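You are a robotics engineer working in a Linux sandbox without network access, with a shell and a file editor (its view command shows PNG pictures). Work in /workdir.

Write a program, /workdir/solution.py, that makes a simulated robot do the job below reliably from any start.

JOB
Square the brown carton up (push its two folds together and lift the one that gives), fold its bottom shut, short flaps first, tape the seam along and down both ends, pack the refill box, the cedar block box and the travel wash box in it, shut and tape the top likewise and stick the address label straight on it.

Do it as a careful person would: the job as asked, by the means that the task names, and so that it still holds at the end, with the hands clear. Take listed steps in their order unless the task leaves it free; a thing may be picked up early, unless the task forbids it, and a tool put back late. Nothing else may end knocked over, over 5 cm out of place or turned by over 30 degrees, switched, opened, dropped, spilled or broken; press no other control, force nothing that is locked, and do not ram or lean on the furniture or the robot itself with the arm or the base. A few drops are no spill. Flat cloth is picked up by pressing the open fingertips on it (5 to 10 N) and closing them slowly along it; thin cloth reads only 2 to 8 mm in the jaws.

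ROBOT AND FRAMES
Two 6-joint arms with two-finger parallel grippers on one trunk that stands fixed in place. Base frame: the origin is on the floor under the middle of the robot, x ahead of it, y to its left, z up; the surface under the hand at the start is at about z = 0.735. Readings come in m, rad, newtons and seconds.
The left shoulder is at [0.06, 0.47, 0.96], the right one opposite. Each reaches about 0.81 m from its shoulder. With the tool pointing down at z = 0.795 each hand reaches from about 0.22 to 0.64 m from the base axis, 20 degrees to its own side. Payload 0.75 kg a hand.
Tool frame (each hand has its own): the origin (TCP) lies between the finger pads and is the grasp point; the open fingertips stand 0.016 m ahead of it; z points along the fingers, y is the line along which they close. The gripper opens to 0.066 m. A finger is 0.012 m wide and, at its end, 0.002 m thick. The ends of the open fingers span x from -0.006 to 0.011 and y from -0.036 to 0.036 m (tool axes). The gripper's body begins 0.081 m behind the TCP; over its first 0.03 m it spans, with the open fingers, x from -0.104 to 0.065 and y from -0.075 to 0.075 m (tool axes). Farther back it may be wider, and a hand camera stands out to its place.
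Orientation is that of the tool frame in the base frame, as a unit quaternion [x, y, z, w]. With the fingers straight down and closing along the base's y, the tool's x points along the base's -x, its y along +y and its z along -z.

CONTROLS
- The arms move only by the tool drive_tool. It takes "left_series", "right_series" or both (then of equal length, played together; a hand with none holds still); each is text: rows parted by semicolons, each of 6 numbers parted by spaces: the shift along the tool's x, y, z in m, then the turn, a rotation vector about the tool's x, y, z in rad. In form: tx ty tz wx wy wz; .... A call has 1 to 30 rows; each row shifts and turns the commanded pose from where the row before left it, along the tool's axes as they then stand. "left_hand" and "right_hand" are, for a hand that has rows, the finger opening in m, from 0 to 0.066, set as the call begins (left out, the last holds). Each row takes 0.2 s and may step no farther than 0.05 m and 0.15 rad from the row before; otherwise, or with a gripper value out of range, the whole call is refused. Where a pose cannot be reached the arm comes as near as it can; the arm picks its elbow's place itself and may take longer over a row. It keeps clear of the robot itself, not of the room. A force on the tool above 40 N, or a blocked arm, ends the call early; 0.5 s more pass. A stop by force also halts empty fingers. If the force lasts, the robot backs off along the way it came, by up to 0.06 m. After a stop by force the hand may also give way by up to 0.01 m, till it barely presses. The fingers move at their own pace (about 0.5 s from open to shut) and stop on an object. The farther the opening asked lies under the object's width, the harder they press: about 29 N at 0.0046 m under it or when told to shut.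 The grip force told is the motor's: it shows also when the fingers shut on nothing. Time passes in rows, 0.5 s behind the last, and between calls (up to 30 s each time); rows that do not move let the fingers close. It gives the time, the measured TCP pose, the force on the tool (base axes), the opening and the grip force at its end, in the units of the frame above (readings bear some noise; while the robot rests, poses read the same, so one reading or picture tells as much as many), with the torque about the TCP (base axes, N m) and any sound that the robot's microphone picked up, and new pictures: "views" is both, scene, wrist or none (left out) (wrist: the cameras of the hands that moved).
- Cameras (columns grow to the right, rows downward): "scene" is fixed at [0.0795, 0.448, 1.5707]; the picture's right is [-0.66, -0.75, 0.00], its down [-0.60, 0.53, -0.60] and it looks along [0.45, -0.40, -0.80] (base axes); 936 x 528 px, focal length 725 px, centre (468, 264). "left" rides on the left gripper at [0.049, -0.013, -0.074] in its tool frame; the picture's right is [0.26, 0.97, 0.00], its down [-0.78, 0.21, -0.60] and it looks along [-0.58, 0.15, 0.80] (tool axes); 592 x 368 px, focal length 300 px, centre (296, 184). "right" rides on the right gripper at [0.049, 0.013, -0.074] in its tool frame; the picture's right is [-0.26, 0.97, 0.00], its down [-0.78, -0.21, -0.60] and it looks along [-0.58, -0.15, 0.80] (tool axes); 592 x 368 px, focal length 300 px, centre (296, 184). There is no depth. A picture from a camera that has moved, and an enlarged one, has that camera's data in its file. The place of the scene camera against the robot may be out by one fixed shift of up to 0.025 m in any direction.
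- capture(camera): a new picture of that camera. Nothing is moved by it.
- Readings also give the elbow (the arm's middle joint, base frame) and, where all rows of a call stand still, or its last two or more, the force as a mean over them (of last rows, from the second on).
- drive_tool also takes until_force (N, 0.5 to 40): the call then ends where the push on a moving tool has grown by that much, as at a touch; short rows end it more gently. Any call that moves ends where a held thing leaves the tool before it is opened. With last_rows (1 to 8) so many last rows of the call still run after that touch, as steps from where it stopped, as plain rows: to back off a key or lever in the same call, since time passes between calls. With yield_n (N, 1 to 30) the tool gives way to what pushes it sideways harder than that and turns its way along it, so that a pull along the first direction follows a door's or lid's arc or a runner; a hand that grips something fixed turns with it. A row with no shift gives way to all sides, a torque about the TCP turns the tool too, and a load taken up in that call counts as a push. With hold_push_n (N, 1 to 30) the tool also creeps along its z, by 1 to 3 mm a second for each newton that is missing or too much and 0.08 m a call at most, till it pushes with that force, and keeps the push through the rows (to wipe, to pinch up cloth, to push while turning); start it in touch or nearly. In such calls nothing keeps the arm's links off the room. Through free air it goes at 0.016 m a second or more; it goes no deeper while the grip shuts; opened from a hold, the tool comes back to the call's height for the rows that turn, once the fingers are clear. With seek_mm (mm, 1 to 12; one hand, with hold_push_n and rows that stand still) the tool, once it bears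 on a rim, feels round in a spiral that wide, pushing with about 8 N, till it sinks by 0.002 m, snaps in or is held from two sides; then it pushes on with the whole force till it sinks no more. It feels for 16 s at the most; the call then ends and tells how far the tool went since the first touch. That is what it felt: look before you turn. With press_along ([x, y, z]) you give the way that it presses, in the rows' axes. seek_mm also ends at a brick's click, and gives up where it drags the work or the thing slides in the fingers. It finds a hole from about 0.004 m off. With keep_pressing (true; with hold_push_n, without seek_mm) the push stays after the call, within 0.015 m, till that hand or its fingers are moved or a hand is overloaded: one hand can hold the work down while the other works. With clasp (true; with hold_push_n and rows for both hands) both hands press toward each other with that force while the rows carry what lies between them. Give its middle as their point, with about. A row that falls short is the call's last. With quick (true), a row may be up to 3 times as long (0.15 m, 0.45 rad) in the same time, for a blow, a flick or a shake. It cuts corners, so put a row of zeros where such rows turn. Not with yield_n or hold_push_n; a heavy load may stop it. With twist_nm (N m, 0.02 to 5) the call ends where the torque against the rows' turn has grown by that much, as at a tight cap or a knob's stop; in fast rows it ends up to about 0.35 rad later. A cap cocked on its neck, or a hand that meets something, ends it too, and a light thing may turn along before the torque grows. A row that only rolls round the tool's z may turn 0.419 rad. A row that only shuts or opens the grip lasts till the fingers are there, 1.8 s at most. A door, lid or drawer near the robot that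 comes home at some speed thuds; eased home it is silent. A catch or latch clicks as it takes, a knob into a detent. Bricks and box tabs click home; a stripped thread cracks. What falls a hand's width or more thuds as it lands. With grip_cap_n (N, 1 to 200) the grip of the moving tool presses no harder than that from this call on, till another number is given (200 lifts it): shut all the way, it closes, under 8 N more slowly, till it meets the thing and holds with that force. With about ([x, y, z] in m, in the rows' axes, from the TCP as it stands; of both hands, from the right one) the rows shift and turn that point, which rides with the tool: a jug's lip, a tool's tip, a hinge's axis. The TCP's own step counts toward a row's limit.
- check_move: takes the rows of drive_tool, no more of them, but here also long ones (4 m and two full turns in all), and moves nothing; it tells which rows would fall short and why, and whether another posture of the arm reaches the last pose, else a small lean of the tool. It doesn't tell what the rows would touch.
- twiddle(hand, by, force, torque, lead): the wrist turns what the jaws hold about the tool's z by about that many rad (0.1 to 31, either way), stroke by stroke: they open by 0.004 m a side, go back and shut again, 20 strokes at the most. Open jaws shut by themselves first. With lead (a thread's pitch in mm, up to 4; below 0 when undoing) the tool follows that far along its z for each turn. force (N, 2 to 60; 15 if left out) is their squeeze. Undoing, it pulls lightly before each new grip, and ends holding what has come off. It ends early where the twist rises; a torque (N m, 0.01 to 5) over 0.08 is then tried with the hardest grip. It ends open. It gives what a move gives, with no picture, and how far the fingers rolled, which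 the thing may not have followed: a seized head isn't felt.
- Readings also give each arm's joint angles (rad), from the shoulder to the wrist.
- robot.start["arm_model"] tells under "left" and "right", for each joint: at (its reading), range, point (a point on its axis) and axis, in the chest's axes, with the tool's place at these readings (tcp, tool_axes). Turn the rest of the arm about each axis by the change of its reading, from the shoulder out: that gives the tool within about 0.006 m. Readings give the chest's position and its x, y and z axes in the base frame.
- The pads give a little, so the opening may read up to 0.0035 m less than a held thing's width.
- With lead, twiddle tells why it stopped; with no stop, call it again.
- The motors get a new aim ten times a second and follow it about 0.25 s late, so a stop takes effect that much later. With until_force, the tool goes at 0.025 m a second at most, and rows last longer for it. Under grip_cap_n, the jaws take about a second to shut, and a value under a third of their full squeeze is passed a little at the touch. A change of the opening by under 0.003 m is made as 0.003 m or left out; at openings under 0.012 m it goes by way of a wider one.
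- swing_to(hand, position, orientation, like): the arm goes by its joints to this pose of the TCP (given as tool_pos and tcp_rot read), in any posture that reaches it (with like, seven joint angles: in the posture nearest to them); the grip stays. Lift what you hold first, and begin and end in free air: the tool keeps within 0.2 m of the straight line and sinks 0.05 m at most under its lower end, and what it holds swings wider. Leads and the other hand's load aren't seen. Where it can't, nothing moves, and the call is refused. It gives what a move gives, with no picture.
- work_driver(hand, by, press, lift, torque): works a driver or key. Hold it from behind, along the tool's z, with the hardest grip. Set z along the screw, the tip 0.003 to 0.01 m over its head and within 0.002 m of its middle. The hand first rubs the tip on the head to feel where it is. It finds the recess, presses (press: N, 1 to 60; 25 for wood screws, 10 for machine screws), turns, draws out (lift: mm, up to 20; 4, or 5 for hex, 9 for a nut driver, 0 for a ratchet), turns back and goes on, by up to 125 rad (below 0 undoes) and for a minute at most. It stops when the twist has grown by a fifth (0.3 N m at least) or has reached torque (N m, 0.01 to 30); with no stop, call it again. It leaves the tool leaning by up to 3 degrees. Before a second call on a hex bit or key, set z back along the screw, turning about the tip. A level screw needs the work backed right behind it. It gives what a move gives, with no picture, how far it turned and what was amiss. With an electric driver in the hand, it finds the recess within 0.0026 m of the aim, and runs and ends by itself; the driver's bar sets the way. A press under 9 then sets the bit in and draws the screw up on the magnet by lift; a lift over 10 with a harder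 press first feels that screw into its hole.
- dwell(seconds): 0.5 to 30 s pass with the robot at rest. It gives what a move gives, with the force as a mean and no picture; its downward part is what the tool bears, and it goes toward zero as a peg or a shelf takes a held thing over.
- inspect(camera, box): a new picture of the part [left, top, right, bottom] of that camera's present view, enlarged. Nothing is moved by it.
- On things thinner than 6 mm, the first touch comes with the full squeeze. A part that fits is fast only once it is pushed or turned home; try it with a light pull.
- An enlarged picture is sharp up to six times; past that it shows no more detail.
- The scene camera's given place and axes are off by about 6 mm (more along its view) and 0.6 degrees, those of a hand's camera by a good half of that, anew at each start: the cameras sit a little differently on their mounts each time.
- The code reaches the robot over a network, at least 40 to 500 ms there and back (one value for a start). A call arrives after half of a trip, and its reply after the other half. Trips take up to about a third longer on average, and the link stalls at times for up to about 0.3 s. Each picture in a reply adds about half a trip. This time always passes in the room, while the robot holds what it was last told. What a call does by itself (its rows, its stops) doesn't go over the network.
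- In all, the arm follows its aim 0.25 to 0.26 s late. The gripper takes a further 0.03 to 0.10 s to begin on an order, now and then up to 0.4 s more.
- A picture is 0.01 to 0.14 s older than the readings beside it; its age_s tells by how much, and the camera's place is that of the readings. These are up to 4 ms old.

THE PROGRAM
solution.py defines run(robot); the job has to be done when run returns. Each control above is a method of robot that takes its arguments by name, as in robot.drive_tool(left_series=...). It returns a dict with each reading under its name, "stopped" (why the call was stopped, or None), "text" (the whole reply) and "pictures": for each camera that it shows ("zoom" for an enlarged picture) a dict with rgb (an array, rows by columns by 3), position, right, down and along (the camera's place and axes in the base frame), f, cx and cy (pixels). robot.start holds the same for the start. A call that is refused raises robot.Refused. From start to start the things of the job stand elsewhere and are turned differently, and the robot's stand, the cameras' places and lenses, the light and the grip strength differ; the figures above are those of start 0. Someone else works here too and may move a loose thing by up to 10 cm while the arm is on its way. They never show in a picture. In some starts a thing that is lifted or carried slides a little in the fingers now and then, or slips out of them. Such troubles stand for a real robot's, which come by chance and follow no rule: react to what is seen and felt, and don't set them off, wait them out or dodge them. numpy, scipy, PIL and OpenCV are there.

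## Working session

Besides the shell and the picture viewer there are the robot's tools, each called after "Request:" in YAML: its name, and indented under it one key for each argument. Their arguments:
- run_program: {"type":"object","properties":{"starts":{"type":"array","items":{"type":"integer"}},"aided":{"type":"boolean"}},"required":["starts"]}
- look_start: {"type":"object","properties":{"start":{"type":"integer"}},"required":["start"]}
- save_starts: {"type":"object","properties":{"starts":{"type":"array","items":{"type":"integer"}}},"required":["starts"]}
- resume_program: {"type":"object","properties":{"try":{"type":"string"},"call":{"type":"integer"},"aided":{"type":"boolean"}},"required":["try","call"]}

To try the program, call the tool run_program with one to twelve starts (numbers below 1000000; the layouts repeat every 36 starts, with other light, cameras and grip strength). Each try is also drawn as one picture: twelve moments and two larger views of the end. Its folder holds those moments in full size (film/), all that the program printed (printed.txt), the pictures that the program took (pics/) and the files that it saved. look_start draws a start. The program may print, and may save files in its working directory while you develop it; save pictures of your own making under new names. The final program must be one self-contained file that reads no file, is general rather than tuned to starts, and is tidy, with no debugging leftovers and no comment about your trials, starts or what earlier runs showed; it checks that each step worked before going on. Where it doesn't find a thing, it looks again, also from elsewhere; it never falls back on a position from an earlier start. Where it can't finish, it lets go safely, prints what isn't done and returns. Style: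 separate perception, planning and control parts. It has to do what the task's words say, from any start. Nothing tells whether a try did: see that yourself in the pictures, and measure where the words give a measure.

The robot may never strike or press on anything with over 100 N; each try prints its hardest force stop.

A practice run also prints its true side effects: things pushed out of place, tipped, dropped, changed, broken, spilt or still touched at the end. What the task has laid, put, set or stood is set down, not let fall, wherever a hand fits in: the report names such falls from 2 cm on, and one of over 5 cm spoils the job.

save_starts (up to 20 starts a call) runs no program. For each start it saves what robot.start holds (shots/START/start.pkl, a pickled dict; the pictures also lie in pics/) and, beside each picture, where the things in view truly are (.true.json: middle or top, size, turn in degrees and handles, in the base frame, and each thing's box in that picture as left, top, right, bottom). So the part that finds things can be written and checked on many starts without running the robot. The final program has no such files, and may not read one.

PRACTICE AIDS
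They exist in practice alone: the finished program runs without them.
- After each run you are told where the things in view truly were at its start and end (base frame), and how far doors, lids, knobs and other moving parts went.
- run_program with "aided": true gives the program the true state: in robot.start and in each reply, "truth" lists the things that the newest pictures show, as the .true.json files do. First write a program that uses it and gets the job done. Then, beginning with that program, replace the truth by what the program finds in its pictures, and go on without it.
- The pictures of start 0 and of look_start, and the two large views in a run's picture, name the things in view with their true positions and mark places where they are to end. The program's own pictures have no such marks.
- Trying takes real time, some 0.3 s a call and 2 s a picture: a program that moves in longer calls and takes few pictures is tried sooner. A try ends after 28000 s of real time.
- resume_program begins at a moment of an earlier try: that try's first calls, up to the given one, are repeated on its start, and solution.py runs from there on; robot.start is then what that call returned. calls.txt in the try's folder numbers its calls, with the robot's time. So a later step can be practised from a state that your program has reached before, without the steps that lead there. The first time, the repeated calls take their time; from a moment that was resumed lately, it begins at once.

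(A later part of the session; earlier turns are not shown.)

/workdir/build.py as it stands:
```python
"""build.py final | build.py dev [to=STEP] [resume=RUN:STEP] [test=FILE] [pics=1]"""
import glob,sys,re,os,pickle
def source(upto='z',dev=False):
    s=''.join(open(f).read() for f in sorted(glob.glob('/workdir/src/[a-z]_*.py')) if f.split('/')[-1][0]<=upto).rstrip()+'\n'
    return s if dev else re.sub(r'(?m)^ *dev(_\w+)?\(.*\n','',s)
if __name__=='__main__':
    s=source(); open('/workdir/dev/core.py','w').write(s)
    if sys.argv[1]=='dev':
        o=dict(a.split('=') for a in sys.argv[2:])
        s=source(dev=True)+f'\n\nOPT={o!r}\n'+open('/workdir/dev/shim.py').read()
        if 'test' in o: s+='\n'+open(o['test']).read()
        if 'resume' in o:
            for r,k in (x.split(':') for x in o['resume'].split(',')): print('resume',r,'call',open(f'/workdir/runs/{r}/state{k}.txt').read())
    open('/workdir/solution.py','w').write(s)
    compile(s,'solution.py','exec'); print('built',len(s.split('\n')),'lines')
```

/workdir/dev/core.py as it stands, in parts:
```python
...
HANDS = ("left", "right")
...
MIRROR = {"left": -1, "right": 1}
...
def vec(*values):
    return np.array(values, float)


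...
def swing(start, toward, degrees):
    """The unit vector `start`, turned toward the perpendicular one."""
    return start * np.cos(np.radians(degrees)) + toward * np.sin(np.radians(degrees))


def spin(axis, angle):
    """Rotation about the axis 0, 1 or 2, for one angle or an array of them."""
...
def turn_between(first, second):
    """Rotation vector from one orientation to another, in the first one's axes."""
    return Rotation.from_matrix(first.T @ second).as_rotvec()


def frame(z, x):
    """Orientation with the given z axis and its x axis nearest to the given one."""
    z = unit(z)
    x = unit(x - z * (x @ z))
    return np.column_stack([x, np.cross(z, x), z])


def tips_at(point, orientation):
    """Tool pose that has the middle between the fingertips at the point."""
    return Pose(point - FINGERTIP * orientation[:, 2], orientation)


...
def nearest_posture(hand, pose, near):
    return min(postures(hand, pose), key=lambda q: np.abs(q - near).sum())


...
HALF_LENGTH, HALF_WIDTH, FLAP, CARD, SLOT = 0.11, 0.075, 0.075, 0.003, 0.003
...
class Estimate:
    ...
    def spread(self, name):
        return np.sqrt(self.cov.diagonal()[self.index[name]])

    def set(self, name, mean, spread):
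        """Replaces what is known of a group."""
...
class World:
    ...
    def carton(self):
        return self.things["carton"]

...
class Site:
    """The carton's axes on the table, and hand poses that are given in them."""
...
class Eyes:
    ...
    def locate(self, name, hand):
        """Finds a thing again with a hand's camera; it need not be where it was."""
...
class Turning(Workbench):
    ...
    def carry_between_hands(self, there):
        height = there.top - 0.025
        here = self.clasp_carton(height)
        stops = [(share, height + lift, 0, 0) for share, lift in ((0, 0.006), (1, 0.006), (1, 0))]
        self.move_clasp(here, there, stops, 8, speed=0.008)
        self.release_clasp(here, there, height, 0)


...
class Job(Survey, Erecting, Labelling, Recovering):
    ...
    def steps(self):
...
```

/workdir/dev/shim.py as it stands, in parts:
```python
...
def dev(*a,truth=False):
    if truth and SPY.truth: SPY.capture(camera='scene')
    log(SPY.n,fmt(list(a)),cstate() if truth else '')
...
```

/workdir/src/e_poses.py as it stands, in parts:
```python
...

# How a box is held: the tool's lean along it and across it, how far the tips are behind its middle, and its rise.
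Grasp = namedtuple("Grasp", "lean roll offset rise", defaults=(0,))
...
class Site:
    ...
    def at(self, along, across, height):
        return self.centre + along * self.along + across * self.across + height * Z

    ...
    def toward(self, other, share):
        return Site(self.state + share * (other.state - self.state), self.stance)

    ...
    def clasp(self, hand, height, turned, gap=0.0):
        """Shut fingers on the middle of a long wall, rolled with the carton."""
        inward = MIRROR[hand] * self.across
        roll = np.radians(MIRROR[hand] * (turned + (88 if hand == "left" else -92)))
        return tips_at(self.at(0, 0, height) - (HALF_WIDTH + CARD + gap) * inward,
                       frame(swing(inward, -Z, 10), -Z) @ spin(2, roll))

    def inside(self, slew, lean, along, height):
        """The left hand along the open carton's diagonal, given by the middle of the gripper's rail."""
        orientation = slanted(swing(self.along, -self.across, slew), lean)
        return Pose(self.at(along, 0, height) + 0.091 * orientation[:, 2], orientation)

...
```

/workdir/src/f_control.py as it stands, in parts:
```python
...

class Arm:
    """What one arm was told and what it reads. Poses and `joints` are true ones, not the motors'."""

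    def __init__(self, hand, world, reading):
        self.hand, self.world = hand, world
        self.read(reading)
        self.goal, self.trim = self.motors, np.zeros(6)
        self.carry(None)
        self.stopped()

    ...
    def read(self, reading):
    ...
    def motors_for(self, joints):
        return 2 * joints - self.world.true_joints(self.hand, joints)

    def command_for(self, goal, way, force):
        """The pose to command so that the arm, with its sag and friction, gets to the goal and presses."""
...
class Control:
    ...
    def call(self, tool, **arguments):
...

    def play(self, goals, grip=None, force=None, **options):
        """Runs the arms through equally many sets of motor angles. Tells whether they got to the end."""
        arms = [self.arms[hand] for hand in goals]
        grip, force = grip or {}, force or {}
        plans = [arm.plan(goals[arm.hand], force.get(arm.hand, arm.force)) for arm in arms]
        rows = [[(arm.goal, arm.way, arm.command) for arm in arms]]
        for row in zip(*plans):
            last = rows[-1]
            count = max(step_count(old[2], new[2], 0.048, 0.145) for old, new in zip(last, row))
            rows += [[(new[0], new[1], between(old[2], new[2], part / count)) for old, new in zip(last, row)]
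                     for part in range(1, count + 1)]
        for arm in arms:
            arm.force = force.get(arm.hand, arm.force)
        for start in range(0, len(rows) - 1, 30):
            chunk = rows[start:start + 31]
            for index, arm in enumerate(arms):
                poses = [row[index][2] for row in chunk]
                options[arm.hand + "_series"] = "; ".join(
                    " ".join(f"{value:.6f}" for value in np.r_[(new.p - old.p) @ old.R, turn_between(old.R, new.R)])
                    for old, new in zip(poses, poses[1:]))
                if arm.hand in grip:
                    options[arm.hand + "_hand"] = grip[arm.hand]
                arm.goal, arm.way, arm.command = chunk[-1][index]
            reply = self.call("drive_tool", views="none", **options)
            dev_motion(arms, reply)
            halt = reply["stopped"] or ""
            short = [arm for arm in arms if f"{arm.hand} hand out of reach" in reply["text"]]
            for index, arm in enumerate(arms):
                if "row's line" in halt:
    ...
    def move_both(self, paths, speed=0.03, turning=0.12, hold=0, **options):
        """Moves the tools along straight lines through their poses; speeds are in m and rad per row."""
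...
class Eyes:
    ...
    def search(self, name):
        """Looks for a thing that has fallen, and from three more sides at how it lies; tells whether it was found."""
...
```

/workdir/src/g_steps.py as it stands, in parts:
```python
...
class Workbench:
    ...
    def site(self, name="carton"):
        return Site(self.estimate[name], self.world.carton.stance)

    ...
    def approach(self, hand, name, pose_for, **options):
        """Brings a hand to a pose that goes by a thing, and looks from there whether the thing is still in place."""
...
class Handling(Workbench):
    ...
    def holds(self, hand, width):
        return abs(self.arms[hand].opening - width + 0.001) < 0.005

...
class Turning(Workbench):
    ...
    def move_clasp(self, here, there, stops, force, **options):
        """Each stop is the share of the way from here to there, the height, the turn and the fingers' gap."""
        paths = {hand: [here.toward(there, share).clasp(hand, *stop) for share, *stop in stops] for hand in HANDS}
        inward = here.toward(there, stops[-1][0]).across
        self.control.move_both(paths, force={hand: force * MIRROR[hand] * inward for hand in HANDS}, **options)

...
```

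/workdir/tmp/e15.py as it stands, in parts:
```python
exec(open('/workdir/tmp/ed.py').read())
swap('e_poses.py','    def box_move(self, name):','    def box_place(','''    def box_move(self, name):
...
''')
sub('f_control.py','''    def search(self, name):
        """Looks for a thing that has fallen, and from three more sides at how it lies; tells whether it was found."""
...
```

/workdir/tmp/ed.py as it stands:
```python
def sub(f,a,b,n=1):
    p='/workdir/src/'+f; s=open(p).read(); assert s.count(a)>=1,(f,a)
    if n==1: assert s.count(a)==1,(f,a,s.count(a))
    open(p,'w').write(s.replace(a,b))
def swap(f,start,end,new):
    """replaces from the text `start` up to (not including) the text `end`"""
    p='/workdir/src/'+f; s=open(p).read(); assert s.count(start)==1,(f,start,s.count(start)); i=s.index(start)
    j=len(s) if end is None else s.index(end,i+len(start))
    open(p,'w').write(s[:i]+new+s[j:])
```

```bash
cd /workdir && cp bak/final_107.py solution.py
cat tmp/ed.py; sed -n 14,76p src/g_steps.py; grep -n "clasp" src/*.py dev/*.py | grep -v "^dev/core\|^dev/steps\|^dev/lib" | cut -c1-170; grep -n "check_move\|def " dev/fake.py
```

```text
def sub(f,a,b,n=1):
    p='/workdir/src/'+f; s=open(p).read(); assert s.count(a)>=1,(f,a)
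    if n==1: assert s.count(a)==1,(f,a,s.count(a))
    open(p,'w').write(s.replace(a,b))
def swap(f,start,end,new):
    """replaces from the text `start` up to (not including) the text `end`"""
    p='/workdir/src/'+f; s=open(p).read(); assert s.count(start)==1,(f,start,s.count(start)); i=s.index(start)
    j=len(s) if end is None else s.index(end,i+len(start))
    open(p,'w').write(s[:i]+new+s[j:])


class Workbench:
    """What all steps share: the robot, the estimate of the things, and the plainest moves."""

    def __init__(self, robot):
        self.world = World()
        self.estimate = self.world.estimate
        self.control = Control(robot, self.world)
        self.arms, self.planner = self.control.arms, self.control.planner
        self.eyes = Eyes(self.control)
        self.layout = Layout(self.world, self.planner)
        self.gun_home, self.gun_hung_from = None, None
        self.gun_in_hand, self.gun_grip = GUN_IN_HAND, 0.0
        self.packed, self.packed_anyhow = set(), False
        self.label_hold, self.label_laid = None, False
        self.strokes, self.joined, self.stroke = Counter(), set(), STROKES[0]

    def site(self, name="carton"):
        return Site(self.estimate[name], self.world.carton.stance)

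    def park(self, hand):
        self.control.travel(hand, PARKED[hand])

    def clear_hands(self):
        for hand in HANDS:
            self.park(hand)

    def approach(self, hand, name, pose_for, **options):
        """Brings a hand to a pose that goes by a thing, and looks from there whether the thing is still in place."""
        doubted = False
        for _ in range(5):
            wanted = pose_for()
            self.control.travel(hand, wanted, **options)
            self.control.stay([hand], 1)
            if not (self.eyes.glance(hand, name) or doubted):
                self.eyes.locate(name, hand)
                doubted = np.linalg.norm(pose_for().p - wanted.p) < 0.015
            elif step_count(wanted, pose_for(), 0.02, 0.15) == 1:
                self.control.move(hand, pose_for())
                self.control.settle(hand)
                return
        raise Failed(f"the {name} does not stay in one place")

    def flap_angle(self, side):
        """How far the front (-1) or the back (1) long flap is folded in."""
        return max(np.degrees(self.estimate["carton"][5 + side]), 0)

    def expect_flaps(self, long, short, spread=0.08):
        """Takes up how the upper flaps now stand, and that the work may have nudged the carton."""
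        flaps = np.radians([long[0], short, long[1], short])
        shear_spread = max(self.estimate.spread("carton")[3], 0.04)
        self.estimate.set("carton", np.r_[self.estimate["carton"][:4], flaps],
                          np.r_[0.006, 0.006, 0.03, shear_spread, np.where(flaps > 0.1, spread, 0.02)])

    def expect_carton(self, stance, place, shear, flaps, spread):
        self.world.carton.stance = stance
        self.estimate.set("carton", np.r_[place, np.radians(np.r_[shear, flaps])],
                          np.r_[spread, spread, 5 * spread, 0.07, np.full(4, 0.01)])
        self.world.known.add("carton")


class Survey(Workbench):
src/e_poses.py:165:    def clasp(self, hand, height, turned, gap=0.0):
src/g_steps.py:399:    def move_clasp(self, here, there, stops, force, **options):
src/g_steps.py:401:        paths = {hand: [here.toward(there, share).clasp(hand, *stop) for share, *stop in stops] for hand in HANDS}
src/g_steps.py:405:    def clasp_carton(self, height):
src/g_steps.py:406:        self.approach("left", "carton", lambda: self.site().clasp("left", self.site().top + 0.06, 0, 0.05), grip=0)
src/g_steps.py:407:        self.approach("right", "carton", lambda: self.site().clasp("right", self.site().top + 0.11, 0, 0.03), grip=0,
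src/g_steps.py:410:        self.move_clasp(here, here, [(0, height, 0, 0.018)], 0)
src/g_steps.py:412:        self.move_clasp(here, here, [(0, height, 0, 0)], 0, speed=0.008)
src/g_steps.py:413:        self.move_clasp(here, here, [(0, height, 0, 0)], 12, hold=4)
src/g_steps.py:414:        dev("clasp", [here.local(arm.tips) for arm in self.arms.values()], truth=True)
src/g_steps.py:417:    def release_clasp(self, here, there, height, turned):
src/g_steps.py:418:        self.move_clasp(here, there, [(1, height + 0.002, turned, 0.005)], 0, hold=2)
src/g_steps.py:419:        self.move_clasp(here, there, [(1, height + 0.044, turned, 0.018), (1, 0.3, turned, 0.03)], 0)
src/g_steps.py:432:        here, there = self.clasp_carton(low), Site(WORK_SPOT["upright"], "upright")
src/g_steps.py:433:        self.move_clasp(here, there, [(0, 0.2, 0, 0)], 12, speed=0.02)
src/g_steps.py:435:            self.move_clasp(here, there, [(angle / 183, 0.2, angle, 0) for angle in angles], 12)
src/g_steps.py:437:        self.move_clasp(here, there, [(1, high + 0.02, 183, 0)], 12, speed=0.02)
src/g_steps.py:438:        self.move_clasp(here, there, [(1, high - 0.014, 183, 0)], 6, speed=0.008)
src/g_steps.py:441:        self.release_clasp(here, there, high - 0.014, 183)
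src/g_steps.py:491:        here = self.clasp_carton(height)
src/g_steps.py:493:        self.move_clasp(here, there, stops, 8, speed=0.008)
src/g_steps.py:494:        self.release_clasp(here, there, height, 0)
8:    def __init__(s,n):
11:    def put(s,h,P,near=None):
14:    def out(s,text=''): s.n+=1; return dict(s.r,text=text,stopped=None,time=s.t)
15:    def swing_to(s,hand,position,orientation,like): s.put(hand,Pose(np.array(position),Rotation.from_quat(orientation).as_matrix()),like); s.t+=1.6; return s.out()
16:    def drive_tool(s,**k):
25:    def dwell(s,seconds): return s.out()
26:def where():
28:def dry(n):
40:        def rp(s,site):
48:    def note(key,v):
50:    def play(s,goals,*a,**k):
```

```bash
cd /workdir && cp -r src bak/src_m_before && cat > tmp/e16.py <<'E'
exec(open('/workdir/tmp/ed.py').read())
sub('e_poses.py','''# How a box is held: the tool's lean along it''','''# How the carton is clasped: how far from the middle of its long walls, and how far off square to them.
Clasp = namedtuple("Clasp", "along slew")
MIDDLE_CLASPS = [Clasp(0, 0), Clasp(0, 4), Clasp(0, 8)]
ALL_CLASPS = MIDDLE_CLASPS + [Clasp(0.02, 8), Clasp(0.04, 8)]

# How a box is held: the tool's lean along it''')
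swap('e_poses.py','    def clasp(self, hand','    def inside(self','''    def clasp(self, hand, hold, height, turned, gap=0.0):
        """Shut fingers on a long wall, rolled with the carton."""
        inward = MIRROR[hand] * self.across
        pointing = swing(MIRROR[hand] * swing(self.across, -self.along, hold.slew), -Z, 10)
        roll = np.radians(MIRROR[hand] * (turned + (88 if hand == "left" else -92)))
        return tips_at(self.at(hold.along, 0, height) - (HALF_WIDTH + CARD + gap) * inward,
                       frame(pointing, -Z) @ spin(2, roll))

''')
sub('f_control.py','''class Arm:
''','''def series_through(poses):
    """The robot's rows that lead from each pose to the next."""
    return "; ".join(" ".join(f"{value:.6f}" for value in np.r_[(new.p - old.p) @ old.R, turn_between(old.R, new.R)])
                     for old, new in zip(poses, poses[1:]))


class Arm:
''')
sub('f_control.py','''                poses = [row[index][2] for row in chunk]
                options[arm.hand + "_series"] = "; ".join(
                    " ".join(f"{value:.6f}" for value in np.r_[(new.p - old.p) @ old.R, turn_between(old.R, new.R)])
                    for old, new in zip(poses, poses[1:]))
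''','''                options[arm.hand + "_series"] = series_through([row[index][2] for row in chunk])
''')
sub('f_control.py','''    def play(self, goals''','''    def shortfall(self, hand, pose):
        """How far short of a pose the robot would stop a tool that goes straight there; nothing is moved."""
        arm = self.arms[hand]
        goal = arm.motors_for(nearest_posture(hand, pose, arm.aimed_joints))
        series = series_through([arm.command, arm.command_for(goal, np.sign(goal - arm.goal), NO_FORCE)])
        short = re.search(r"short by ([\\d.]+) m", self.call("check_move", **{hand + "_series": series})["text"])
        return float(short.group(1)) if short else 0.0

    def play(self, goals''')
sub('g_steps.py','''        self.packed, self.packed_anyhow = set(), False
''','''        self.clasp = MIDDLE_CLASPS[0]
        self.packed, self.packed_anyhow = set(), False
''')
swap('g_steps.py','''        paths = {hand: [here.toward(there, share).clasp''','''        self.move_clasp(here, here, [(0, height, 0, 0.018)], 0)''','''        paths = {hand: [here.toward(there, share).clasp(hand, self.clasp, *stop) for share, *stop in stops]
                 for hand in HANDS}
        inward = here.toward(there, stops[-1][0]).across
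        self.control.move_both(paths, force={hand: force * MIRROR[hand] * inward for hand in HANDS}, **options)

    def clasp_carton(self, height, holds):
        """Takes the carton with the first of the holds that keeps the right wrist clear of the robot's platform."""
        def waiting(hand, above, gap):
            return self.site().clasp(hand, holds[0], self.site().top + above, 0, gap)

        self.approach("left", "carton", lambda: waiting("left", 0.06, 0.05), grip=0)
        self.approach("right", "carton", lambda: waiting("right", 0.11, 0.03), grip=0, flipped=True)
        here = self.site()
        short = {hold: self.control.shortfall("right", here.clasp("right", hold, height, 0, 0.024)) for hold in holds}
        self.clasp = next(hold for hold in holds if short[hold] < min(short.values()) + 0.008)
        dev("hold", self.clasp, list(short.values()))
''')
sub('g_steps.py','self.clasp_carton(low), Site','self.clasp_carton(low, MIDDLE_CLASPS), Site')
sub('g_steps.py','here = self.clasp_carton(height)','here = self.clasp_carton(height, ALL_CLASPS)')
E
python3 tmp/e16.py && python3 build.py final && sed -n 1,80p dev/fake.py | cut -c1-200; ls runs/092_start216/state*.txt runs/101_start285/state*.txt | tr '\n' ' '; for r in 092_start216 101_start285 101_start361 101_start378; do echo $r $(cat runs/$r/state6.txt) $(cat runs/$r/state10.txt); done
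```

```text
built 3018 lines
"""kinematic dry run with faked senses: python3 dev/fake.py START..."""
import sys,pickle,time,traceback; sys.path.insert(0,'/workdir'); import build; exec(build.source())
T=pickle.load(open('/workdir/tmp/truth0.pkl','rb'))
TN={'flat carton':'brown carton','leaflet':'carton leaflet','gun':'red tape gun','label':'address label'}
DEF={'gun':[.38,-.45,-1.2],'leaflet':[.76,0,-1.57],'refill box':[.35,.42,0],'cedar block box':[.56,.44,0]}
class Fake:
    class Refused(Exception): pass
    def __init__(s,n):
        s.start=pickle.load(open(f'/workdir/shots/{n}/start.pkl','rb')); s.r=dict(s.start); s.t=0; s.n=0; s.bad={}
        s.P={h:Pose(np.array(s.r[h+'_tool_pos']),Rotation.from_quat(s.r[h+'_tcp_rot']).as_matrix()) for h in HANDS}
    def put(s,h,P,near=None):
        s.P[h]=P; q=nearest_posture(h,P,np.delete(s.r[h+'_joint angles'] if near is None else near,2))
        s.r[h+'_tool_pos']=P.p.tolist(); s.r[h+'_tcp_rot']=Rotation.from_matrix(P.R).as_quat().tolist(); s.r[h+'_joint angles']=np.insert(q,2,0).tolist()
    def out(s,text=''): s.n+=1; return dict(s.r,text=text,stopped=None,time=s.t)
    def swing_to(s,hand,position,orientation,like): s.put(hand,Pose(np.array(position),Rotation.from_quat(orientation).as_matrix()),like); s.t+=1.6; return s.out()
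    def drive_tool(s,**k):
        for h in HANDS:
            if h+'_series' in k:
                rows=[np.array(r.split(),float) for r in k[h+'_series'].split(';')]; assert len(rows)<=30
                for r in rows:
                    assert np.linalg.norm(r[:3])<=0.05 and np.linalg.norm(r[3:])<=0.15
                    P=s.P[h]; s.put(h,Pose(P.p+P.R@r[:3],P.R@turn(r[3:])))
            if h+'_hand' in k: s.r[h+'_grip_width']=max(k[h+'_hand'],0.003); s.r[h+'_grasp_force']=25
        s.t+=0.2*len(rows)+0.5; return s.out('heard: rip, rip, snap')
    def dwell(s,seconds): return s.out()
def where():
    return '/'.join(f.name for f in traceback.extract_stack() if f.name not in('<module>','where','note','play','move','move_both','stay','shift','grip','<lambda>','dry'))[-40:]
def dry(n):
    F=Fake(n); job=Job(F); w=job.world
    for k in REGIONS:
        t=T[n].get(TN.get(k,k)); w.estimate.set(k,[*t['centre'][:2],np.radians(t['yaw']+90*(k=='label'))] if t and 'centre' in t else DEF[k],[.002]*3); w.known.add(k)
    w.sought={}
    Control.view=Control.capture=lambda *a: namedtuple("V","camera")("left"); World.find_fingers=lambda *a: True; Eyes.zoom=lambda *a: None
    Eyes.examine=lambda s,v,names,**k: set() if k.get("least") and len(names)==1 else set(names); World.forget_play=lambda *a: None; Control.check_hold=lambda *a: None; Control.touch_down=Control.sett
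    Handling.holds=lambda *a: True
    World.seen_inside=lambda *a: 1; World.seam_is_shut=World.find_held_gun=lambda *a: True; World.tape_contrast=lambda *a: dict.fromkeys(range(17),1)
    Arm.push=property(lambda s: 6*heading(WORK_SPOT['upright'][2])*(1 if (s.aim.R@ROLLER_IN_HAND+s.aim.p)[0]<0.35 else -1))
    if not hasattr(Taping,'_rp'):
        Taping._rp=Taping.roller_place
        def rp(s,site):
            r=s._rp(site); return r+vec(0.02*(r[2]<0.028 and r[0]>0.09),0,0.02*(-0.113<r[0]<0))
        Taping.roller_place=rp
    for nm in ('is_packed','has_label'):
        setattr(Job,nm,lambda *a: True)
    if not hasattr(Erecting,'_of'): Erecting._of=Erecting.open_folds; Control._play=Control.play
    Erecting.open_folds=lambda s,*a: s._of(*a) or True
    Control.command_for=None; Arm.command_for=lambda s,g,w,f: tool_pose(s.hand,g)
    def note(key,v):
        key=(where(),key); F.bad[key]=min(F.bad.get(key,9),v)
    def play(s,goals,*a,**k):
        for h,qs in goals.items():
            Q=np.vstack([s.arms[h].goal]+list(qs)); P=tool_pose(h,Q); o=s.arms[OTHER[h]]
            m=min(joint_margin(q) for q in Q[1:])
            if m<0.05: note(h[0]+' joint',m)
            r=np.linalg.norm(chain(h,Q[1:])[1]-SHOULDER[h],axis=1).max()
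            if r>0.597: note(h[0]+' reach',-r)
            if np.abs(np.diff(Q,axis=0)).max()>0.45: note(h[0]+' jump',-np.abs(np.diff(Q,axis=0)).max())
            c,rad=arm_balls(h,Q[1:],s.arms[h].opening,s.arms[h].held); Qo=np.array(goals[o.hand]) if o.hand in goals else o.goal[None]; c2,r2=arm_balls(o.hand,Qo,o.opening)
            d=(np.linalg.norm(c[:,:,None]-c2[:,None],axis=-1)-rad[:,None]-r2).min()
            if d<0.02: note('arms',d)
            d=room(h,c,rad,FURNITURE[1:]).min()
            if d<0.01: note(h[0]+' platform',d)
            ob=[x for x in s.planner.obstacles(['carton','flat carton'])[3:]]
            d=room(h,c,rad,ob).min()
            if d<0.005 and not any(x in where() for x in('_box','_gun','take_label','dab')): note(h[0]+' thing',d)
        return s._play(goals,*a,**k)
    Control.play=play
    t=time.time()
    for name,step in job.steps():
        try: step()
        except Failed as e: print(n,'FAILED',name,e,where()); break
    print(n,'gun',(1000*(w.estimate['gun']-job.gun_home)).round(),'calls',F.n,'t',int(F.t),'cpu',int(time.time()-t),'; '.join(f'{a} {b} {v:.3f}' for (a,b),v in F.bad.items()))
for n in (map(int,sys.argv[1:]) if len(sys.argv)>1 else range(36)): dry(n)
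runs/092_start216/state0.txt runs/092_start216/state1.txt runs/092_start216/state10.txt runs/092_start216/state11.txt runs/092_start216/state12.txt runs/092_start216/state13.txt runs/092_start216/state2.txt runs/092_start216/state3.txt runs/092_start216/state4.txt runs/092_start216/state5.txt runs/092_start216/state6.txt runs/092_start216/state7.txt runs/092_start216/state8.txt runs/092_start216/state9.txt runs/092_start216/stateT699.txt runs/101_start285/state0.txt runs/101_start285/state1.txt runs/101_start285/state10.txt runs/101_start285/state11.txt runs/101_start285/state12.txt runs/101_start285/state13.txt runs/101_start285/state2.txt runs/101_start285/state3.txt runs/101_start285/state4.txt runs/101_start285/state5.txt runs/101_start285/state6.txt runs/101_start285/state7.txt runs/101_start285/state8.txt runs/101_start285/state9.txt 092_start216 413 650
101_start285 398 654
101_start361 423 676
101_start378 374 629
```

```bash
cd /workdir && sed -i "s/    def dwell(s,seconds): return s.out()/    def dwell(s,seconds): return s.out()\n    def check_move(s,**k): return s.out()/" dev/fake.py && timeout 500 python3 dev/fake.py 34 2>&1 | cut -c1-600; cat > tmp/t_clasp.py <<'E'
def test(job,steps):
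    here=os.getcwd()
    if '466' not in here: MIDDLE_CLASPS[:]=[Clasp(0,8)]
    def displace():
        steps10()
        spot=vec(0.35,-0.017,np.radians(-42)) if '466' in here else vec(0.338,-0.025,np.radians(-46)) if '538' in here else vec(0.335,-0.01,np.radians(-48))
        there=Site(spot,'upright'); keep=list(ALL_CLASPS); ALL_CLASPS[:]=[Clasp(0.04,8)]
        try: job.carry_between_hands(there)
        finally: ALL_CLASPS[:]=keep
        job.estimate.set("carton", np.r_[there.state, job.estimate["carton"][3:]], np.r_[0.01, 0.01, 0.08, 0.04, job.estimate.spread("carton")[4:]])
        job.eyes.locate("carton","left")
        dev("displaced",job.site().state-spot,truth=True)
    steps10=steps[10][1]; steps[10]=(steps[10][0],displace)
    return steps
E
python3 build.py dev test=tmp/t_clasp.py
```

```text
34 gun [ 0. -0.  0.] calls 487 t 827 cpu 11 fold_short_flaps/push_short_flaps arms 0.008; e/run_tape/tape_seam/roll_on_top/roll_to arms 0.015; tape/run_tape/put_gun_back/travel arms 0.009; turn_over/move_clasp r platform -0.004; turn_over/release_clasp/move_clasp r platform -0.005; g_flaps/crease_long_flap/approach/travel arms 0.014; old_long_flaps/crease_long_flap/approach arms 0.014; fold_long_flaps/crease_long_flap l platform 0.009; stick_label/lay_label arms 0.005
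built 3238 lines
```

Request:
run_program:
  starts: [466,538,465,452]
  aided: true

```text
start 466: the program ran to its end; ended at 1440 s after 929 calls; force stops 0; side effects: none; picture: runs/109_start466/film.png
truly, at the start (base frame, m): brown carton middle [0.435, 0.07, 0.737], turned -90.0 degrees; refill box middle [0.346, 0.349, 0.755], turned -59.0 degrees; brown carton inside top [0.375, 0.07, 0.813], turned -90.0 degrees; cedar block box middle [0.476, 0.377, 0.75], turned 119.0 degrees; travel wash box middle [0.627, 0.299, 0.752], turned 154.0 degrees; address label middle [0.565, -0.325, 0.81], turned -90.0 degrees; brown carton back bottom flap middle [0.331, -0.08, 0.746], turned to 0.0 degrees (shut 90.0, open 0.0); brown carton left wall middle [0.435, 0.105, 0.743], turned to 2.0 degrees (shut 90.0, open 0.0); brown carton left bottom flap middle [0.335, 0.105, 0.743], turned to 0.0 degrees (shut 90.0, open 0.0); brown carton right bottom flap middle [0.335, -0.115, 0.739], turned to -0.0 degrees (shut 90.0, open 0.0); brown carton left top flap middle [0.535, 0.105, 0.743], turned to 0.0 degrees (shut 90.0, open 0.0); brown carton front bottom flap middle [0.331, 0.07, 0.737], turned to 0.0 degrees (shut 90.0, open 0.0); brown carton back wall middle [0.435, -0.08, 0.746], turned to 178.0 degrees (shut 90.0, open 0.0); brown carton right wall middle [0.435, -0.115, 0.739], turned to 2.0 degrees (shut 90.0, open 0.0); brown carton front top flap middle [0.539, 0.07, 0.737], turned to 0.0 degrees (shut 90.0, open 0.0); brown carton back top flap middle [0.539, -0.08, 0.746], turned to 0.0 degrees (shut 90.0, open 0.0)
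truly, at the end (base frame, m): brown carton middle [0.311, -0.069, 0.802], turned 149.0 degrees; address label middle [0.333, -0.029, 0.87], turned 58.0 degrees; red tape gun middle [0.38, -0.364, 0.764], turned -70.0 degrees
truly, parts that move: brown carton back bottom flap turns from 90 (shut) to 0 (open) degrees: 0 at the start, -9.7 to 90.7 on the way, 90.1 at the end; brown carton left wall turns from 90 (shut) to 0 (open) degrees: 2 at the start, 2 to 135 on the way, 89 at the end; brown carton left bottom flap turns from 90 (shut) to 0 (open) degrees: 0 at the start, 0 to 162 on the way, 89.8 at the end; brown carton right bottom flap turns from 90 (shut) to 0 (open) degrees: -0 at the start, -0 to 162 on the way, 89.7 at the end; brown carton left top flap turns from 90 (shut) to 0 (open) degrees: 0 at the start, 0 to 159.1 on the way, 91.8 at the end; brown carton front bottom flap turns from 90 (shut) to 0 (open) degrees: 0 at the start, -5 to 90.6 on the way, 90.1 at the end; brown carton back wall turns from 90 (shut) to 0 (open) degrees: 178 at the start, 45 to 178 on the way, 91 at the end; brown carton right wall turns from 90 (shut) to 0 (open) degrees: 2 at the start, 2 to 135 on the way, 89 at the end
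ALL DONE

start 538: the program ran to its end; ended at 1386 s after 829 calls; force stops 0; side effects: none; picture: runs/109_start538/film.png
truly, at the start (base frame, m): brown carton middle [0.435, 0.07, 0.737], turned -90.0 degrees; refill box middle [0.346, 0.349, 0.755], turned -59.0 degrees; brown carton inside top [0.375, 0.07, 0.813], turned -90.0 degrees; cedar block box middle [0.476, 0.377, 0.75], turned 119.0 degrees; travel wash box middle [0.627, 0.299, 0.752], turned 154.0 degrees; address label middle [0.565, -0.325, 0.81], turned -90.0 degrees; brown carton back bottom flap middle [0.331, -0.08, 0.746], turned to 0.0 degrees (shut 90.0, open 0.0); brown carton front bottom flap middle [0.331, 0.07, 0.737], turned to 0.0 degrees (shut 90.0, open 0.0); brown carton back wall middle [0.435, -0.08, 0.746], turned to 178.0 degrees (shut 90.0, open 0.0); brown carton left bottom flap middle [0.335, 0.105, 0.743], turned to 0.0 degrees (shut 90.0, open 0.0); brown carton left wall middle [0.435, 0.105, 0.743], turned to 2.0 degrees (shut 90.0, open 0.0); brown carton back top flap middle [0.539, -0.08, 0.746], turned to 0.0 degrees (shut 90.0, open 0.0); brown carton front top flap middle [0.539, 0.07, 0.737], turned to 0.0 degrees (shut 90.0, open 0.0); brown carton left top flap middle [0.535, 0.105, 0.743], turned to 0.0 degrees (shut 90.0, open 0.0); red tape gun middle [0.383, -0.365, 0.764], turned -70.0 degrees
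truly, at the end (base frame, m): brown carton middle [0.318, -0.075, 0.802], turned 151.0 degrees; address label middle [0.337, -0.033, 0.87], turned 59.0 degrees; red tape gun middle [0.384, -0.368, 0.764], turned -69.0 degrees
truly, parts that move: brown carton back bottom flap turns from 90 (shut) to 0 (open) degrees: 0 at the start, -8.3 to 90.4 on the way, 90 at the end; brown carton front bottom flap turns from 90 (shut) to 0 (open) degrees: 0 at the start, -2.2 to 90.4 on the way, 90 at the end; brown carton back wall turns from 90 (shut) to 0 (open) degrees: 178 at the start, 45 to 178 on the way, 92.6 at the end; brown carton left bottom flap turns from 90 (shut) to 0 (open) degrees: 0 at the start, 0 to 160.5 on the way, 89.8 at the end; brown carton left wall turns from 90 (shut) to 0 (open) degrees: 2 at the start, 2 to 135 on the way, 87.4 at the end; brown carton back top flap turns from 90 (shut) to 0 (open) degrees: 0 at the start, -0.8 to 90.4 on the way, 90.3 at the end; brown carton front top flap turns from 90 (shut) to 0 (open) degrees: 0 at the start, -5.6 to 90.4 on the way, 90.3 at the end; brown carton left top flap turns from 90 (shut) to 0 (open) degrees: 0 at the start, 0 to 156.5 on the way, 91 at the end
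ALL DONE

start 465: the program ran to its end; ended at 1323 s after 903 calls; force stops 0; side effects: none; picture: runs/109_start465/film.png
truly, at the start (base frame, m): brown carton middle [0.39, 0.014, 0.737], turned -76.0 degrees; refill box middle [0.342, 0.215, 0.755], turned -178.0 degrees; brown carton inside top [0.332, 0.0, 0.814], turned -76.0 degrees; cedar block box middle [0.48, 0.305, 0.75], turned 27.0 degrees; travel wash box middle [0.584, 0.281, 0.752], turned -88.0 degrees; address label middle [0.578, -0.317, 0.81], turned -60.0 degrees; brown carton back bottom flap middle [0.325, -0.156, 0.746], turned to 0.1 degrees (shut 90.0, open 0.0); brown carton back wall middle [0.426, -0.131, 0.746], turned to 178.0 degrees (shut 90.0, open 0.0); brown carton front bottom flap middle [0.289, -0.011, 0.737], turned to 0.0 degrees (shut 90.0, open 0.0); brown carton left bottom flap middle [0.284, 0.024, 0.744], turned to 0.0 degrees (shut 90.0, open 0.0); brown carton left wall middle [0.381, 0.049, 0.744], turned to 2.0 degrees (shut 90.0, open 0.0); brown carton back top flap middle [0.527, -0.106, 0.746], turned to 0.0 degrees (shut 90.0, open 0.0); brown carton left top flap middle [0.478, 0.073, 0.744], turned to 0.0 degrees (shut 90.0, open 0.0); brown carton front top flap middle [0.491, 0.039, 0.737], turned to 0.0 degrees (shut 90.0, open 0.0); label feeder middle [0.6, -0.304, 0.772], turned -60.0 degrees; red tape gun middle [0.389, -0.405, 0.764], turned -73.0 degrees
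truly, at the end (base frame, m): brown carton middle [0.274, -0.063, 0.802], turned 134.0 degrees; cedar block box middle [0.321, -0.021, 0.795], turned -78.0 degrees; travel wash box middle [0.349, -0.065, 0.76], turned -79.0 degrees; address label middle [0.578, -0.317, 0.81], turned -60.0 degrees; red tape gun middle [0.389, -0.407, 0.764], turned -73.0 degrees
truly, parts that move: brown carton back bottom flap turns from 90 (shut) to 0 (open) degrees: 0.1 at the start, -9.9 to 90.4 on the way, 90.1 at the end; brown carton back wall turns from 90 (shut) to 0 (open) degrees: 178 at the start, 45 to 178 on the way, 92.6 at the end; brown carton front bottom flap turns from 90 (shut) to 0 (open) degrees: 0 at the start, -3 to 90.4 on the way, 90.1 at the end; brown carton left bottom flap turns from 90 (shut) to 0 (open) degrees: 0 at the start, 0 to 157.1 on the way, 89.8 at the end; brown carton left wall turns from 90 (shut) to 0 (open) degrees: 2 at the start, 2 to 135 on the way, 87.4 at the end; brown carton back top flap turns from 90 (shut) to 0 (open) degrees: 0 at the start, -1.5 to 88.7 on the way, 46.4 at the end; brown carton left top flap turns from 90 (shut) to 0 (open) degrees: 0 at the start, 0 to 157.7 on the way, 92.3 at the end; brown carton front top flap turns from 90 (shut) to 0 (open) degrees: 0 at the start, -5.8 to 90.4 on the way, 49.7 at the end
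Setback: the right hand was stopped on its way.
TROUBLE step 11 call 739 the right hand was stopped on its way
Setback: the right hand was stopped on its way.
TROUBLE step 11 call 778 the right hand was stopped on its way
Setback: the right hand was stopped on its way.
TROUBLE step 11 call 817 the right hand was stopped on its way
Setback: the right hand was stopped on its way.
TROUBLE step 11 call 858 the right hand was stopped on its way
Setback: the right hand was stopped on its way.
TROUBLE step 11 call 896 the right hand was stopped on its way
FAILED 11 tape the top the right hand was stopped on its way

start 452: the program ran to its end; ended at 1301 s after 854 calls; force stops 0; side effects: none; picture: runs/109_start452/film.png
truly, at the start (base frame, m): brown carton middle [0.385, 0.12, 0.737], turned -90.0 degrees; refill box middle [0.324, 0.378, 0.755], turned 137.0 degrees; brown carton inside top [0.325, 0.12, 0.813], turned -90.0 degrees; cedar block box middle [0.607, 0.178, 0.75], turned -20.0 degrees; travel wash box middle [0.539, 0.283, 0.752], turned -118.0 degrees; address label middle [0.515, -0.275, 0.81], turned -90.0 degrees; brown carton back wall middle [0.385, -0.03, 0.746], turned to 178.0 degrees (shut 90.0, open 0.0); brown carton back bottom flap middle [0.281, -0.03, 0.746], turned to 0.0 degrees (shut 90.0, open 0.0); brown carton back top flap middle [0.489, -0.03, 0.746], turned to 0.0 degrees (shut 90.0, open 0.0); brown carton front bottom flap middle [0.281, 0.12, 0.737], turned to 0.0 degrees (shut 90.0, open 0.0); brown carton left wall middle [0.385, 0.155, 0.743], turned to 2.0 degrees (shut 90.0, open 0.0); brown carton left bottom flap middle [0.285, 0.155, 0.743], turned to 0.0 degrees (shut 90.0, open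 0.0); brown carton front top flap middle [0.489, 0.12, 0.737], turned to 0.0 degrees (shut 90.0, open 0.0); brown carton left top flap middle [0.485, 0.155, 0.743], turned to 0.0 degrees (shut 90.0, open 0.0); red tape gun middle [0.333, -0.315, 0.764], turned -70.0 degrees; label feeder middle [0.541, -0.275, 0.772], turned -90.0 degrees
truly, at the end (base frame, m): address label middle [0.515, -0.275, 0.81], turned -90.0 degrees; red tape gun middle [0.331, -0.321, 0.764], turned -67.0 degrees
truly, parts that move: brown carton back wall turns from 90 (shut) to 0 (open) degrees: 178 at the start, 45 to 178 on the way, 92.6 at the end; brown carton back bottom flap turns from 90 (shut) to 0 (open) degrees: 0 at the start, -10 to 90.5 on the way, 90.1 at the end; brown carton back top flap turns from 90 (shut) to 0 (open) degrees: 0 at the start, -0.9 to 90.4 on the way, 48.5 at the end; brown carton front bottom flap turns from 90 (shut) to 0 (open) degrees: 0 at the start, -4.4 to 90.4 on the way, 90.1 at the end; brown carton left wall turns from 90 (shut) to 0 (open) degrees: 2 at the start, 2 to 135 on the way, 87.4 at the end; brown carton left bottom flap turns from 90 (shut) to 0 (open) degrees: 0 at the start, 0 to 158.3 on the way, 89.8 at the end; brown carton front top flap turns from 90 (shut) to 0 (open) degrees: 0 at the start, -5.8 to 90.4 on the way, 49.6 at the end; brown carton left top flap turns from 90 (shut) to 0 (open) degrees: 0 at the start, 0 to 158.2 on the way, 95.2 at the end
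Setback: the right hand was stopped on its way.
TROUBLE step 11 call 694 the right hand was stopped on its way
Setback: the right hand was stopped on its way.
TROUBLE step 11 call 733 the right hand was stopped on its way
Setback: the right hand was stopped on its way.
TROUBLE step 11 call 772 the right hand was stopped on its way
Setback: the right hand was stopped on its way.
TROUBLE step 11 call 810 the right hand was stopped on its way
Setback: the right hand was stopped on its way.
TROUBLE step 11 call 847 the right hand was stopped on its way
FAILED 11 tape the top the right hand was stopped on its way
```

```bash
cd /workdir; for s in 466 538 465 452; do echo "== $s"; grep -n "hold \|clasp\|centre\|displaced\|!!\|STOP\|=== \(7\|10\|11\)\| down " runs/109_start$s/log.txt | grep -v "heard" | cut -c1-230 | head -24; done
```

```text
== 466
65:   STOP 140 stopped in row 2 (left hand): the held thing left the tool; the commanded pose is now the 
81:   STOP 188 stopped in row 2 (right hand): the held thing left the tool; the commanded pose is now the
173:   !! 418 every row is in reach
174:   !! 419 every row is in reach
175:   !! 420 every row is in reach
176:420 hold 0 0 0.0 0.0 0.0 
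177:426 clasp [-1.9 77.6 118.1] [2.7 -75.2 118.1] C[0.303, -0.106, 0.876] y-34 t90 bbf=91 btf=1 fbf=90 ftf=-1 lbf=95 lw=89 rbf=97
181:436 down C[0.313, -0.064, 0.802] y147 t90 bbf=91 btf=1 fbf=90 ftf=-1 lbf=94 lw=89 rbf=96
183:=== 7 turn the carton upright done: call 442 t 674 cpu 2
219:   STOP 571 stopped in row 1 (left hand): the held thing left the tool; the commanded pose is now the 
244:   !! 668 every row is in reach
245:668 hold 40.0 8 0.0 
246:674 clasp [38.8 77.2 109.3] [42.8 -78.4 112.0] C[0.309, -0.074, 0.802] y146 t90 btf=48 ftf=50 ltf=92 lw=89 rtf=93
248:682 displaced [-4.7 -6.6 51.8] C[0.296, -0.085, 0.802] y141 t90 btf=48 ftf=50 ltf=92 lw=89 rtf=93
249:=== 10 fold the top's long flaps done: call 682 t 1042 cpu 5
250:682 centre [9.7 23.6 105.3] 
255:   !! 700 right hand would fall short: row 1 (row 1: the arm would meet the robot's body; short by 0.044 m and 0.017 rad; no clear posture reaches the last pose from here; it does 
256:   !! 701 right hand would fall short: row 1 (row 1: the arm would meet the robot's body; short by 0.041 m and 0.035 rad; no clear posture reaches the last pose from here; it does 
257:   !! 702 every row is in reach
258:   !! 703 every row is in reach
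259:   !! 704 every row is in reach
260:704 hold 0 8 44.0 41.0 0.0 0.0 0.0 
261:710 clasp [0.3 78.6 110.8] [1.9 -76.0 111.5] C[0.3, -0.086, 0.802] y143 t90 bbf=90 btf=48 ftf=50 ltf=92 lw=89 rtf=93
263:717 centre [-2.6 5.1 -80.7] 
== 538
66:   STOP 140 stopped in row 5 (right hand): the held thing left the tool; the commanded pose is now the
157:   !! 363 every row is in reach
158:363 hold 0 8 0.0 
159:369 clasp [-1.4 76.7 118.8] [3.1 -77.4 117.9] C[0.301, -0.102, 0.877] y-34 t90 bbf=90 btf=1 fbf=90 lbf=94 lw=88
163:379 down C[0.316, -0.066, 0.802] y146 t90 bbf=90 btf=1 fbf=90 ftf=1 lbf=91 lw=87
165:=== 7 turn the carton upright done: call 385 t 646 cpu 2
198:   STOP 496 stopped in row 1 (left hand): the held thing left the tool; the commanded pose is now the 
225:   !! 598 every row is in reach
226:598 hold 40.0 8 0.0 
227:604 clasp [38.1 79.0 107.3] [43.0 -76.0 111.2] C[0.303, -0.071, 0.802] y142 t90 bbf=90 btf=49 ftf=50 ltf=91 rtf=91
229:613 displaced [-2.9 -7.4 67.8] C[0.286, -0.092, 0.802] y138 t90 btf=49 ftf=50 ltf=91 lw=87 rtf=91
230:=== 10 fold the top's long flaps done: call 613 t 1016 cpu 5
231:613 centre [19.9 32.4 159.0] 
236:   !! 631 right hand would fall short: row 1 (row 1: the arm would meet the robot's body; short by 0.047 m and 0.017 rad; no clear posture reaches the last pose from here; it does 
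237:   !! 632 right hand would fall short: row 1 (row 1: the arm would meet the robot's body; short by 0.047 m and 0.035 rad; no clear posture reaches the last pose from here; it does 
238:   !! 633 right hand would fall short: row 1 (row 1: the arm would meet the robot's body; short by 0.046 m and 0.052 rad; no clear posture reaches the last pose from here; it does 
239:   !! 634 right hand would fall short: row 1 (row 1: the arm would meet the robot's body; short by 0.048 m and 0.052 rad; no clear posture reaches the last pose from here; it does 
240:   !! 635 every row is in reach
241:635 hold 40.0 8 47.0 47.0 46.0 48.0 0.0 
242:641 clasp [40.2 80.0 108.7] [42.0 -75.4 116.1] C[0.289, -0.092, 0.802] y139 t90 bbf=90 btf=49 ftf=50 ltf=91 rtf=91
305:=== 11 tape the top done: call 764 t 1269 cpu 8
== 465
118:278 centre [3.5 19.0 51.4] 
123:   !! 297 every row is in reach
124:   !! 298 every row is in reach
125:   !! 299 every row is in reach
126:   !! 300 every row is in reach
127:   !! 301 every row is in reach
128:301 hold 0 0 0.0 0.0 0.0 0.0 0.0 
129:307 clasp [0.9 83.2 181.6] [2.9 -75.3 183.8] C[0.29, -0.108, 0.876] y-37 t90 bbf=49 fbf=50 lbf=92 lw=87 rbf=94
192:   !! 436 right hand out of reach, approached as far as the arm can: row 18 (row 18: the arm can't take that pose from this posture; short by 0.007 m and 0.035 rad)
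196:   !! 448 every row is in reach
197:448 hold 0 8 0.0 
198:454 clasp [0.5 82.7 118.5] [2.6 -78.3 119.6] C[0.3, -0.095, 0.876] y-33 t90 bbf=90 btf=1 fbf=90 ftf=-1 lbf=92 lw=87 rbf=94
202:464 down C[0.315, -0.059, 0.802] y145 t90 bbf=90 btf=1 fbf=90 ftf=-1 lbf=90 lw=87 rbf=92
204:=== 7 turn the carton upright done: call 470 t 685 cpu 2
241:598 centre [-5.5 6.9 57.9] 
261:   !! 687 right hand out of reach, approached as far as the arm can: row 17 (row 17: the arm can't take that pose from this posture; short by 0.028 m and 0.122 rad)
265:   !! 702 every row is in reach
266:702 hold 40.0 8 0.0 
267:707 clasp [39.5 82.9 109.0] [41.4 -77.9 110.6] C[0.311, -0.072, 0.802] y148 t90 btf=46 ftf=50 lbf=90 ltf=92 lw=87 rtf=90
269:715 displaced [-1.5 -2.1 21.4] C[0.274, -0.063, 0.802] y134 t90 btf=46 ftf=50 lbf=90 ltf=92 lw=87 rtf=90
270:=== 10 fold the top's long flaps done: call 715 t 1028 cpu 7
271:715 centre [21.5 12.1 240.4] 
276:   !! 734 right hand would fall short: row 1 (row 1: the arm would meet the robot's body; short by 0.048 m and 0.017 rad; no clear posture reaches the last pose from here; it does 
277:   !! 735 right hand would fall short: row 1 (row 1: the arm would meet the robot's body; short by 0.048 m and 0.017 rad; no clear posture reaches the last pose from here; it does 
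== 452
151:   !! 361 every row is in reach
152:361 hold 0 8 0.0 
153:367 clasp [0.9 83.0 120.9] [1.2 -77.3 118.6] C[0.297, -0.098, 0.876] y-36 t90 bbf=90 btf=1 fbf=90 lbf=93 lw=87
157:377 down C[0.32, -0.065, 0.81] y146 t93 bbf=90 btf=1 fbf=90 lw=87
159:=== 7 turn the carton upright done: call 383 t 591 cpu 2
207:   STOP 547 stopped in row 3 (left hand): the held thing left the tool; the commanded pose is now the 
212:558 centre [-5.3 7.5 101.1] 
235:   !! 657 every row is in reach
236:657 hold 40.0 8 0.0 
237:663 clasp [40.0 82.2 110.2] [41.5 -78.1 111.5] C[0.31, -0.07, 0.802] y146 t90 btf=49 ftf=50 ltf=95 rtf=95
239:671 displaced [-1.9 -2.2 27.1] C[0.276, -0.069, 0.802] y134 t90 btf=48 ftf=50 ltf=95 rtf=95
240:=== 10 fold the top's long flaps done: call 671 t 998 cpu 7
241:671 centre [21.9 12.2 234.7] 
246:   !! 689 right hand would fall short: row 1 (row 1: the arm would meet the robot's body; short by 0.048 m and 0.0 rad; no clear posture reaches the last pose from here; it does wi
247:   !! 690 right hand would fall short: row 1 (row 1: the arm would meet the robot's body; short by 0.048 m and 0.017 rad; no clear posture reaches the last pose from here; it does 
248:   !! 691 right hand would fall short: row 1 (row 1: the arm would meet the robot's body; short by 0.051 m and 0.052 rad; no clear posture reaches the last pose from here; it does 
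249:   !! 692 right hand would fall short: row 1 (row 1: the arm would meet the robot's body; short by 0.05 m and 0.052 rad; no clear posture reaches the last pose from here; it does w
250:   !! 693 right hand would fall short: row 1 (row 1: the arm would meet the robot's body; short by 0.048 m and 0.052 rad; another posture of the arm reaches the last pose)
251:693 hold 0 0 48.0 48.0 51.0 50.0 48.0 
252:   !! 694 right hand out of reach, approached as far as the arm can: row 4 (row 4: the arm would meet the robot's body; short by 0.019 m and 0.0 rad)
253:TROUBLE 694 step 11 the right hand was stopped on its way ['tape', 'fold_long_flaps', 'centre_carton', 'carry_between_hands', 'clasp_carton']
258:709 centre [22.3 11.7 233.2] 
263:   !! 728 right hand would fall short: row 1 (row 1: the arm would meet the robot's body; short by 0.048 m and 0.0 rad; no clear posture reaches the last pose from here; it does wi
264:   !! 729 right hand would fall short: row 1 (row 1: the arm would meet the robot's body; short by 0.048 m and 0.035 rad; no clear posture reaches the last pose from here; it does 
```

```bash
cd /workdir && cat > tmp/e17.py <<'E'
exec(open('/workdir/tmp/ed.py').read())
swap('e_poses.py','# How the carton is clasped','# How a box is held','''# How the carton is clasped: how far from the middle of its long walls, and the fingers' slew and pitch against them.
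# Steep fingers slide on the walls, so the last clasp only pushes the carton to where another one can take it.
Clasp = namedtuple("Clasp", "along slew pitch", defaults=(10,))
MIDDLE_CLASPS = [Clasp(0, 0), Clasp(0, 4), Clasp(0, 8)]
ALL_CLASPS = MIDDLE_CLASPS + [Clasp(0.02, 8), Clasp(0.04, 8), Clasp(0.05, 8, 45)]

''')
sub('e_poses.py','hold.slew), -Z, 10)','hold.slew), -Z, hold.pitch)')
E
python3 tmp/e17.py && python3 build.py dev resume=109_start465:10,109_start452:10 n=1
```

```text
resume 109_start465 call 715
resume 109_start452 call 671
built 3224 lines
```

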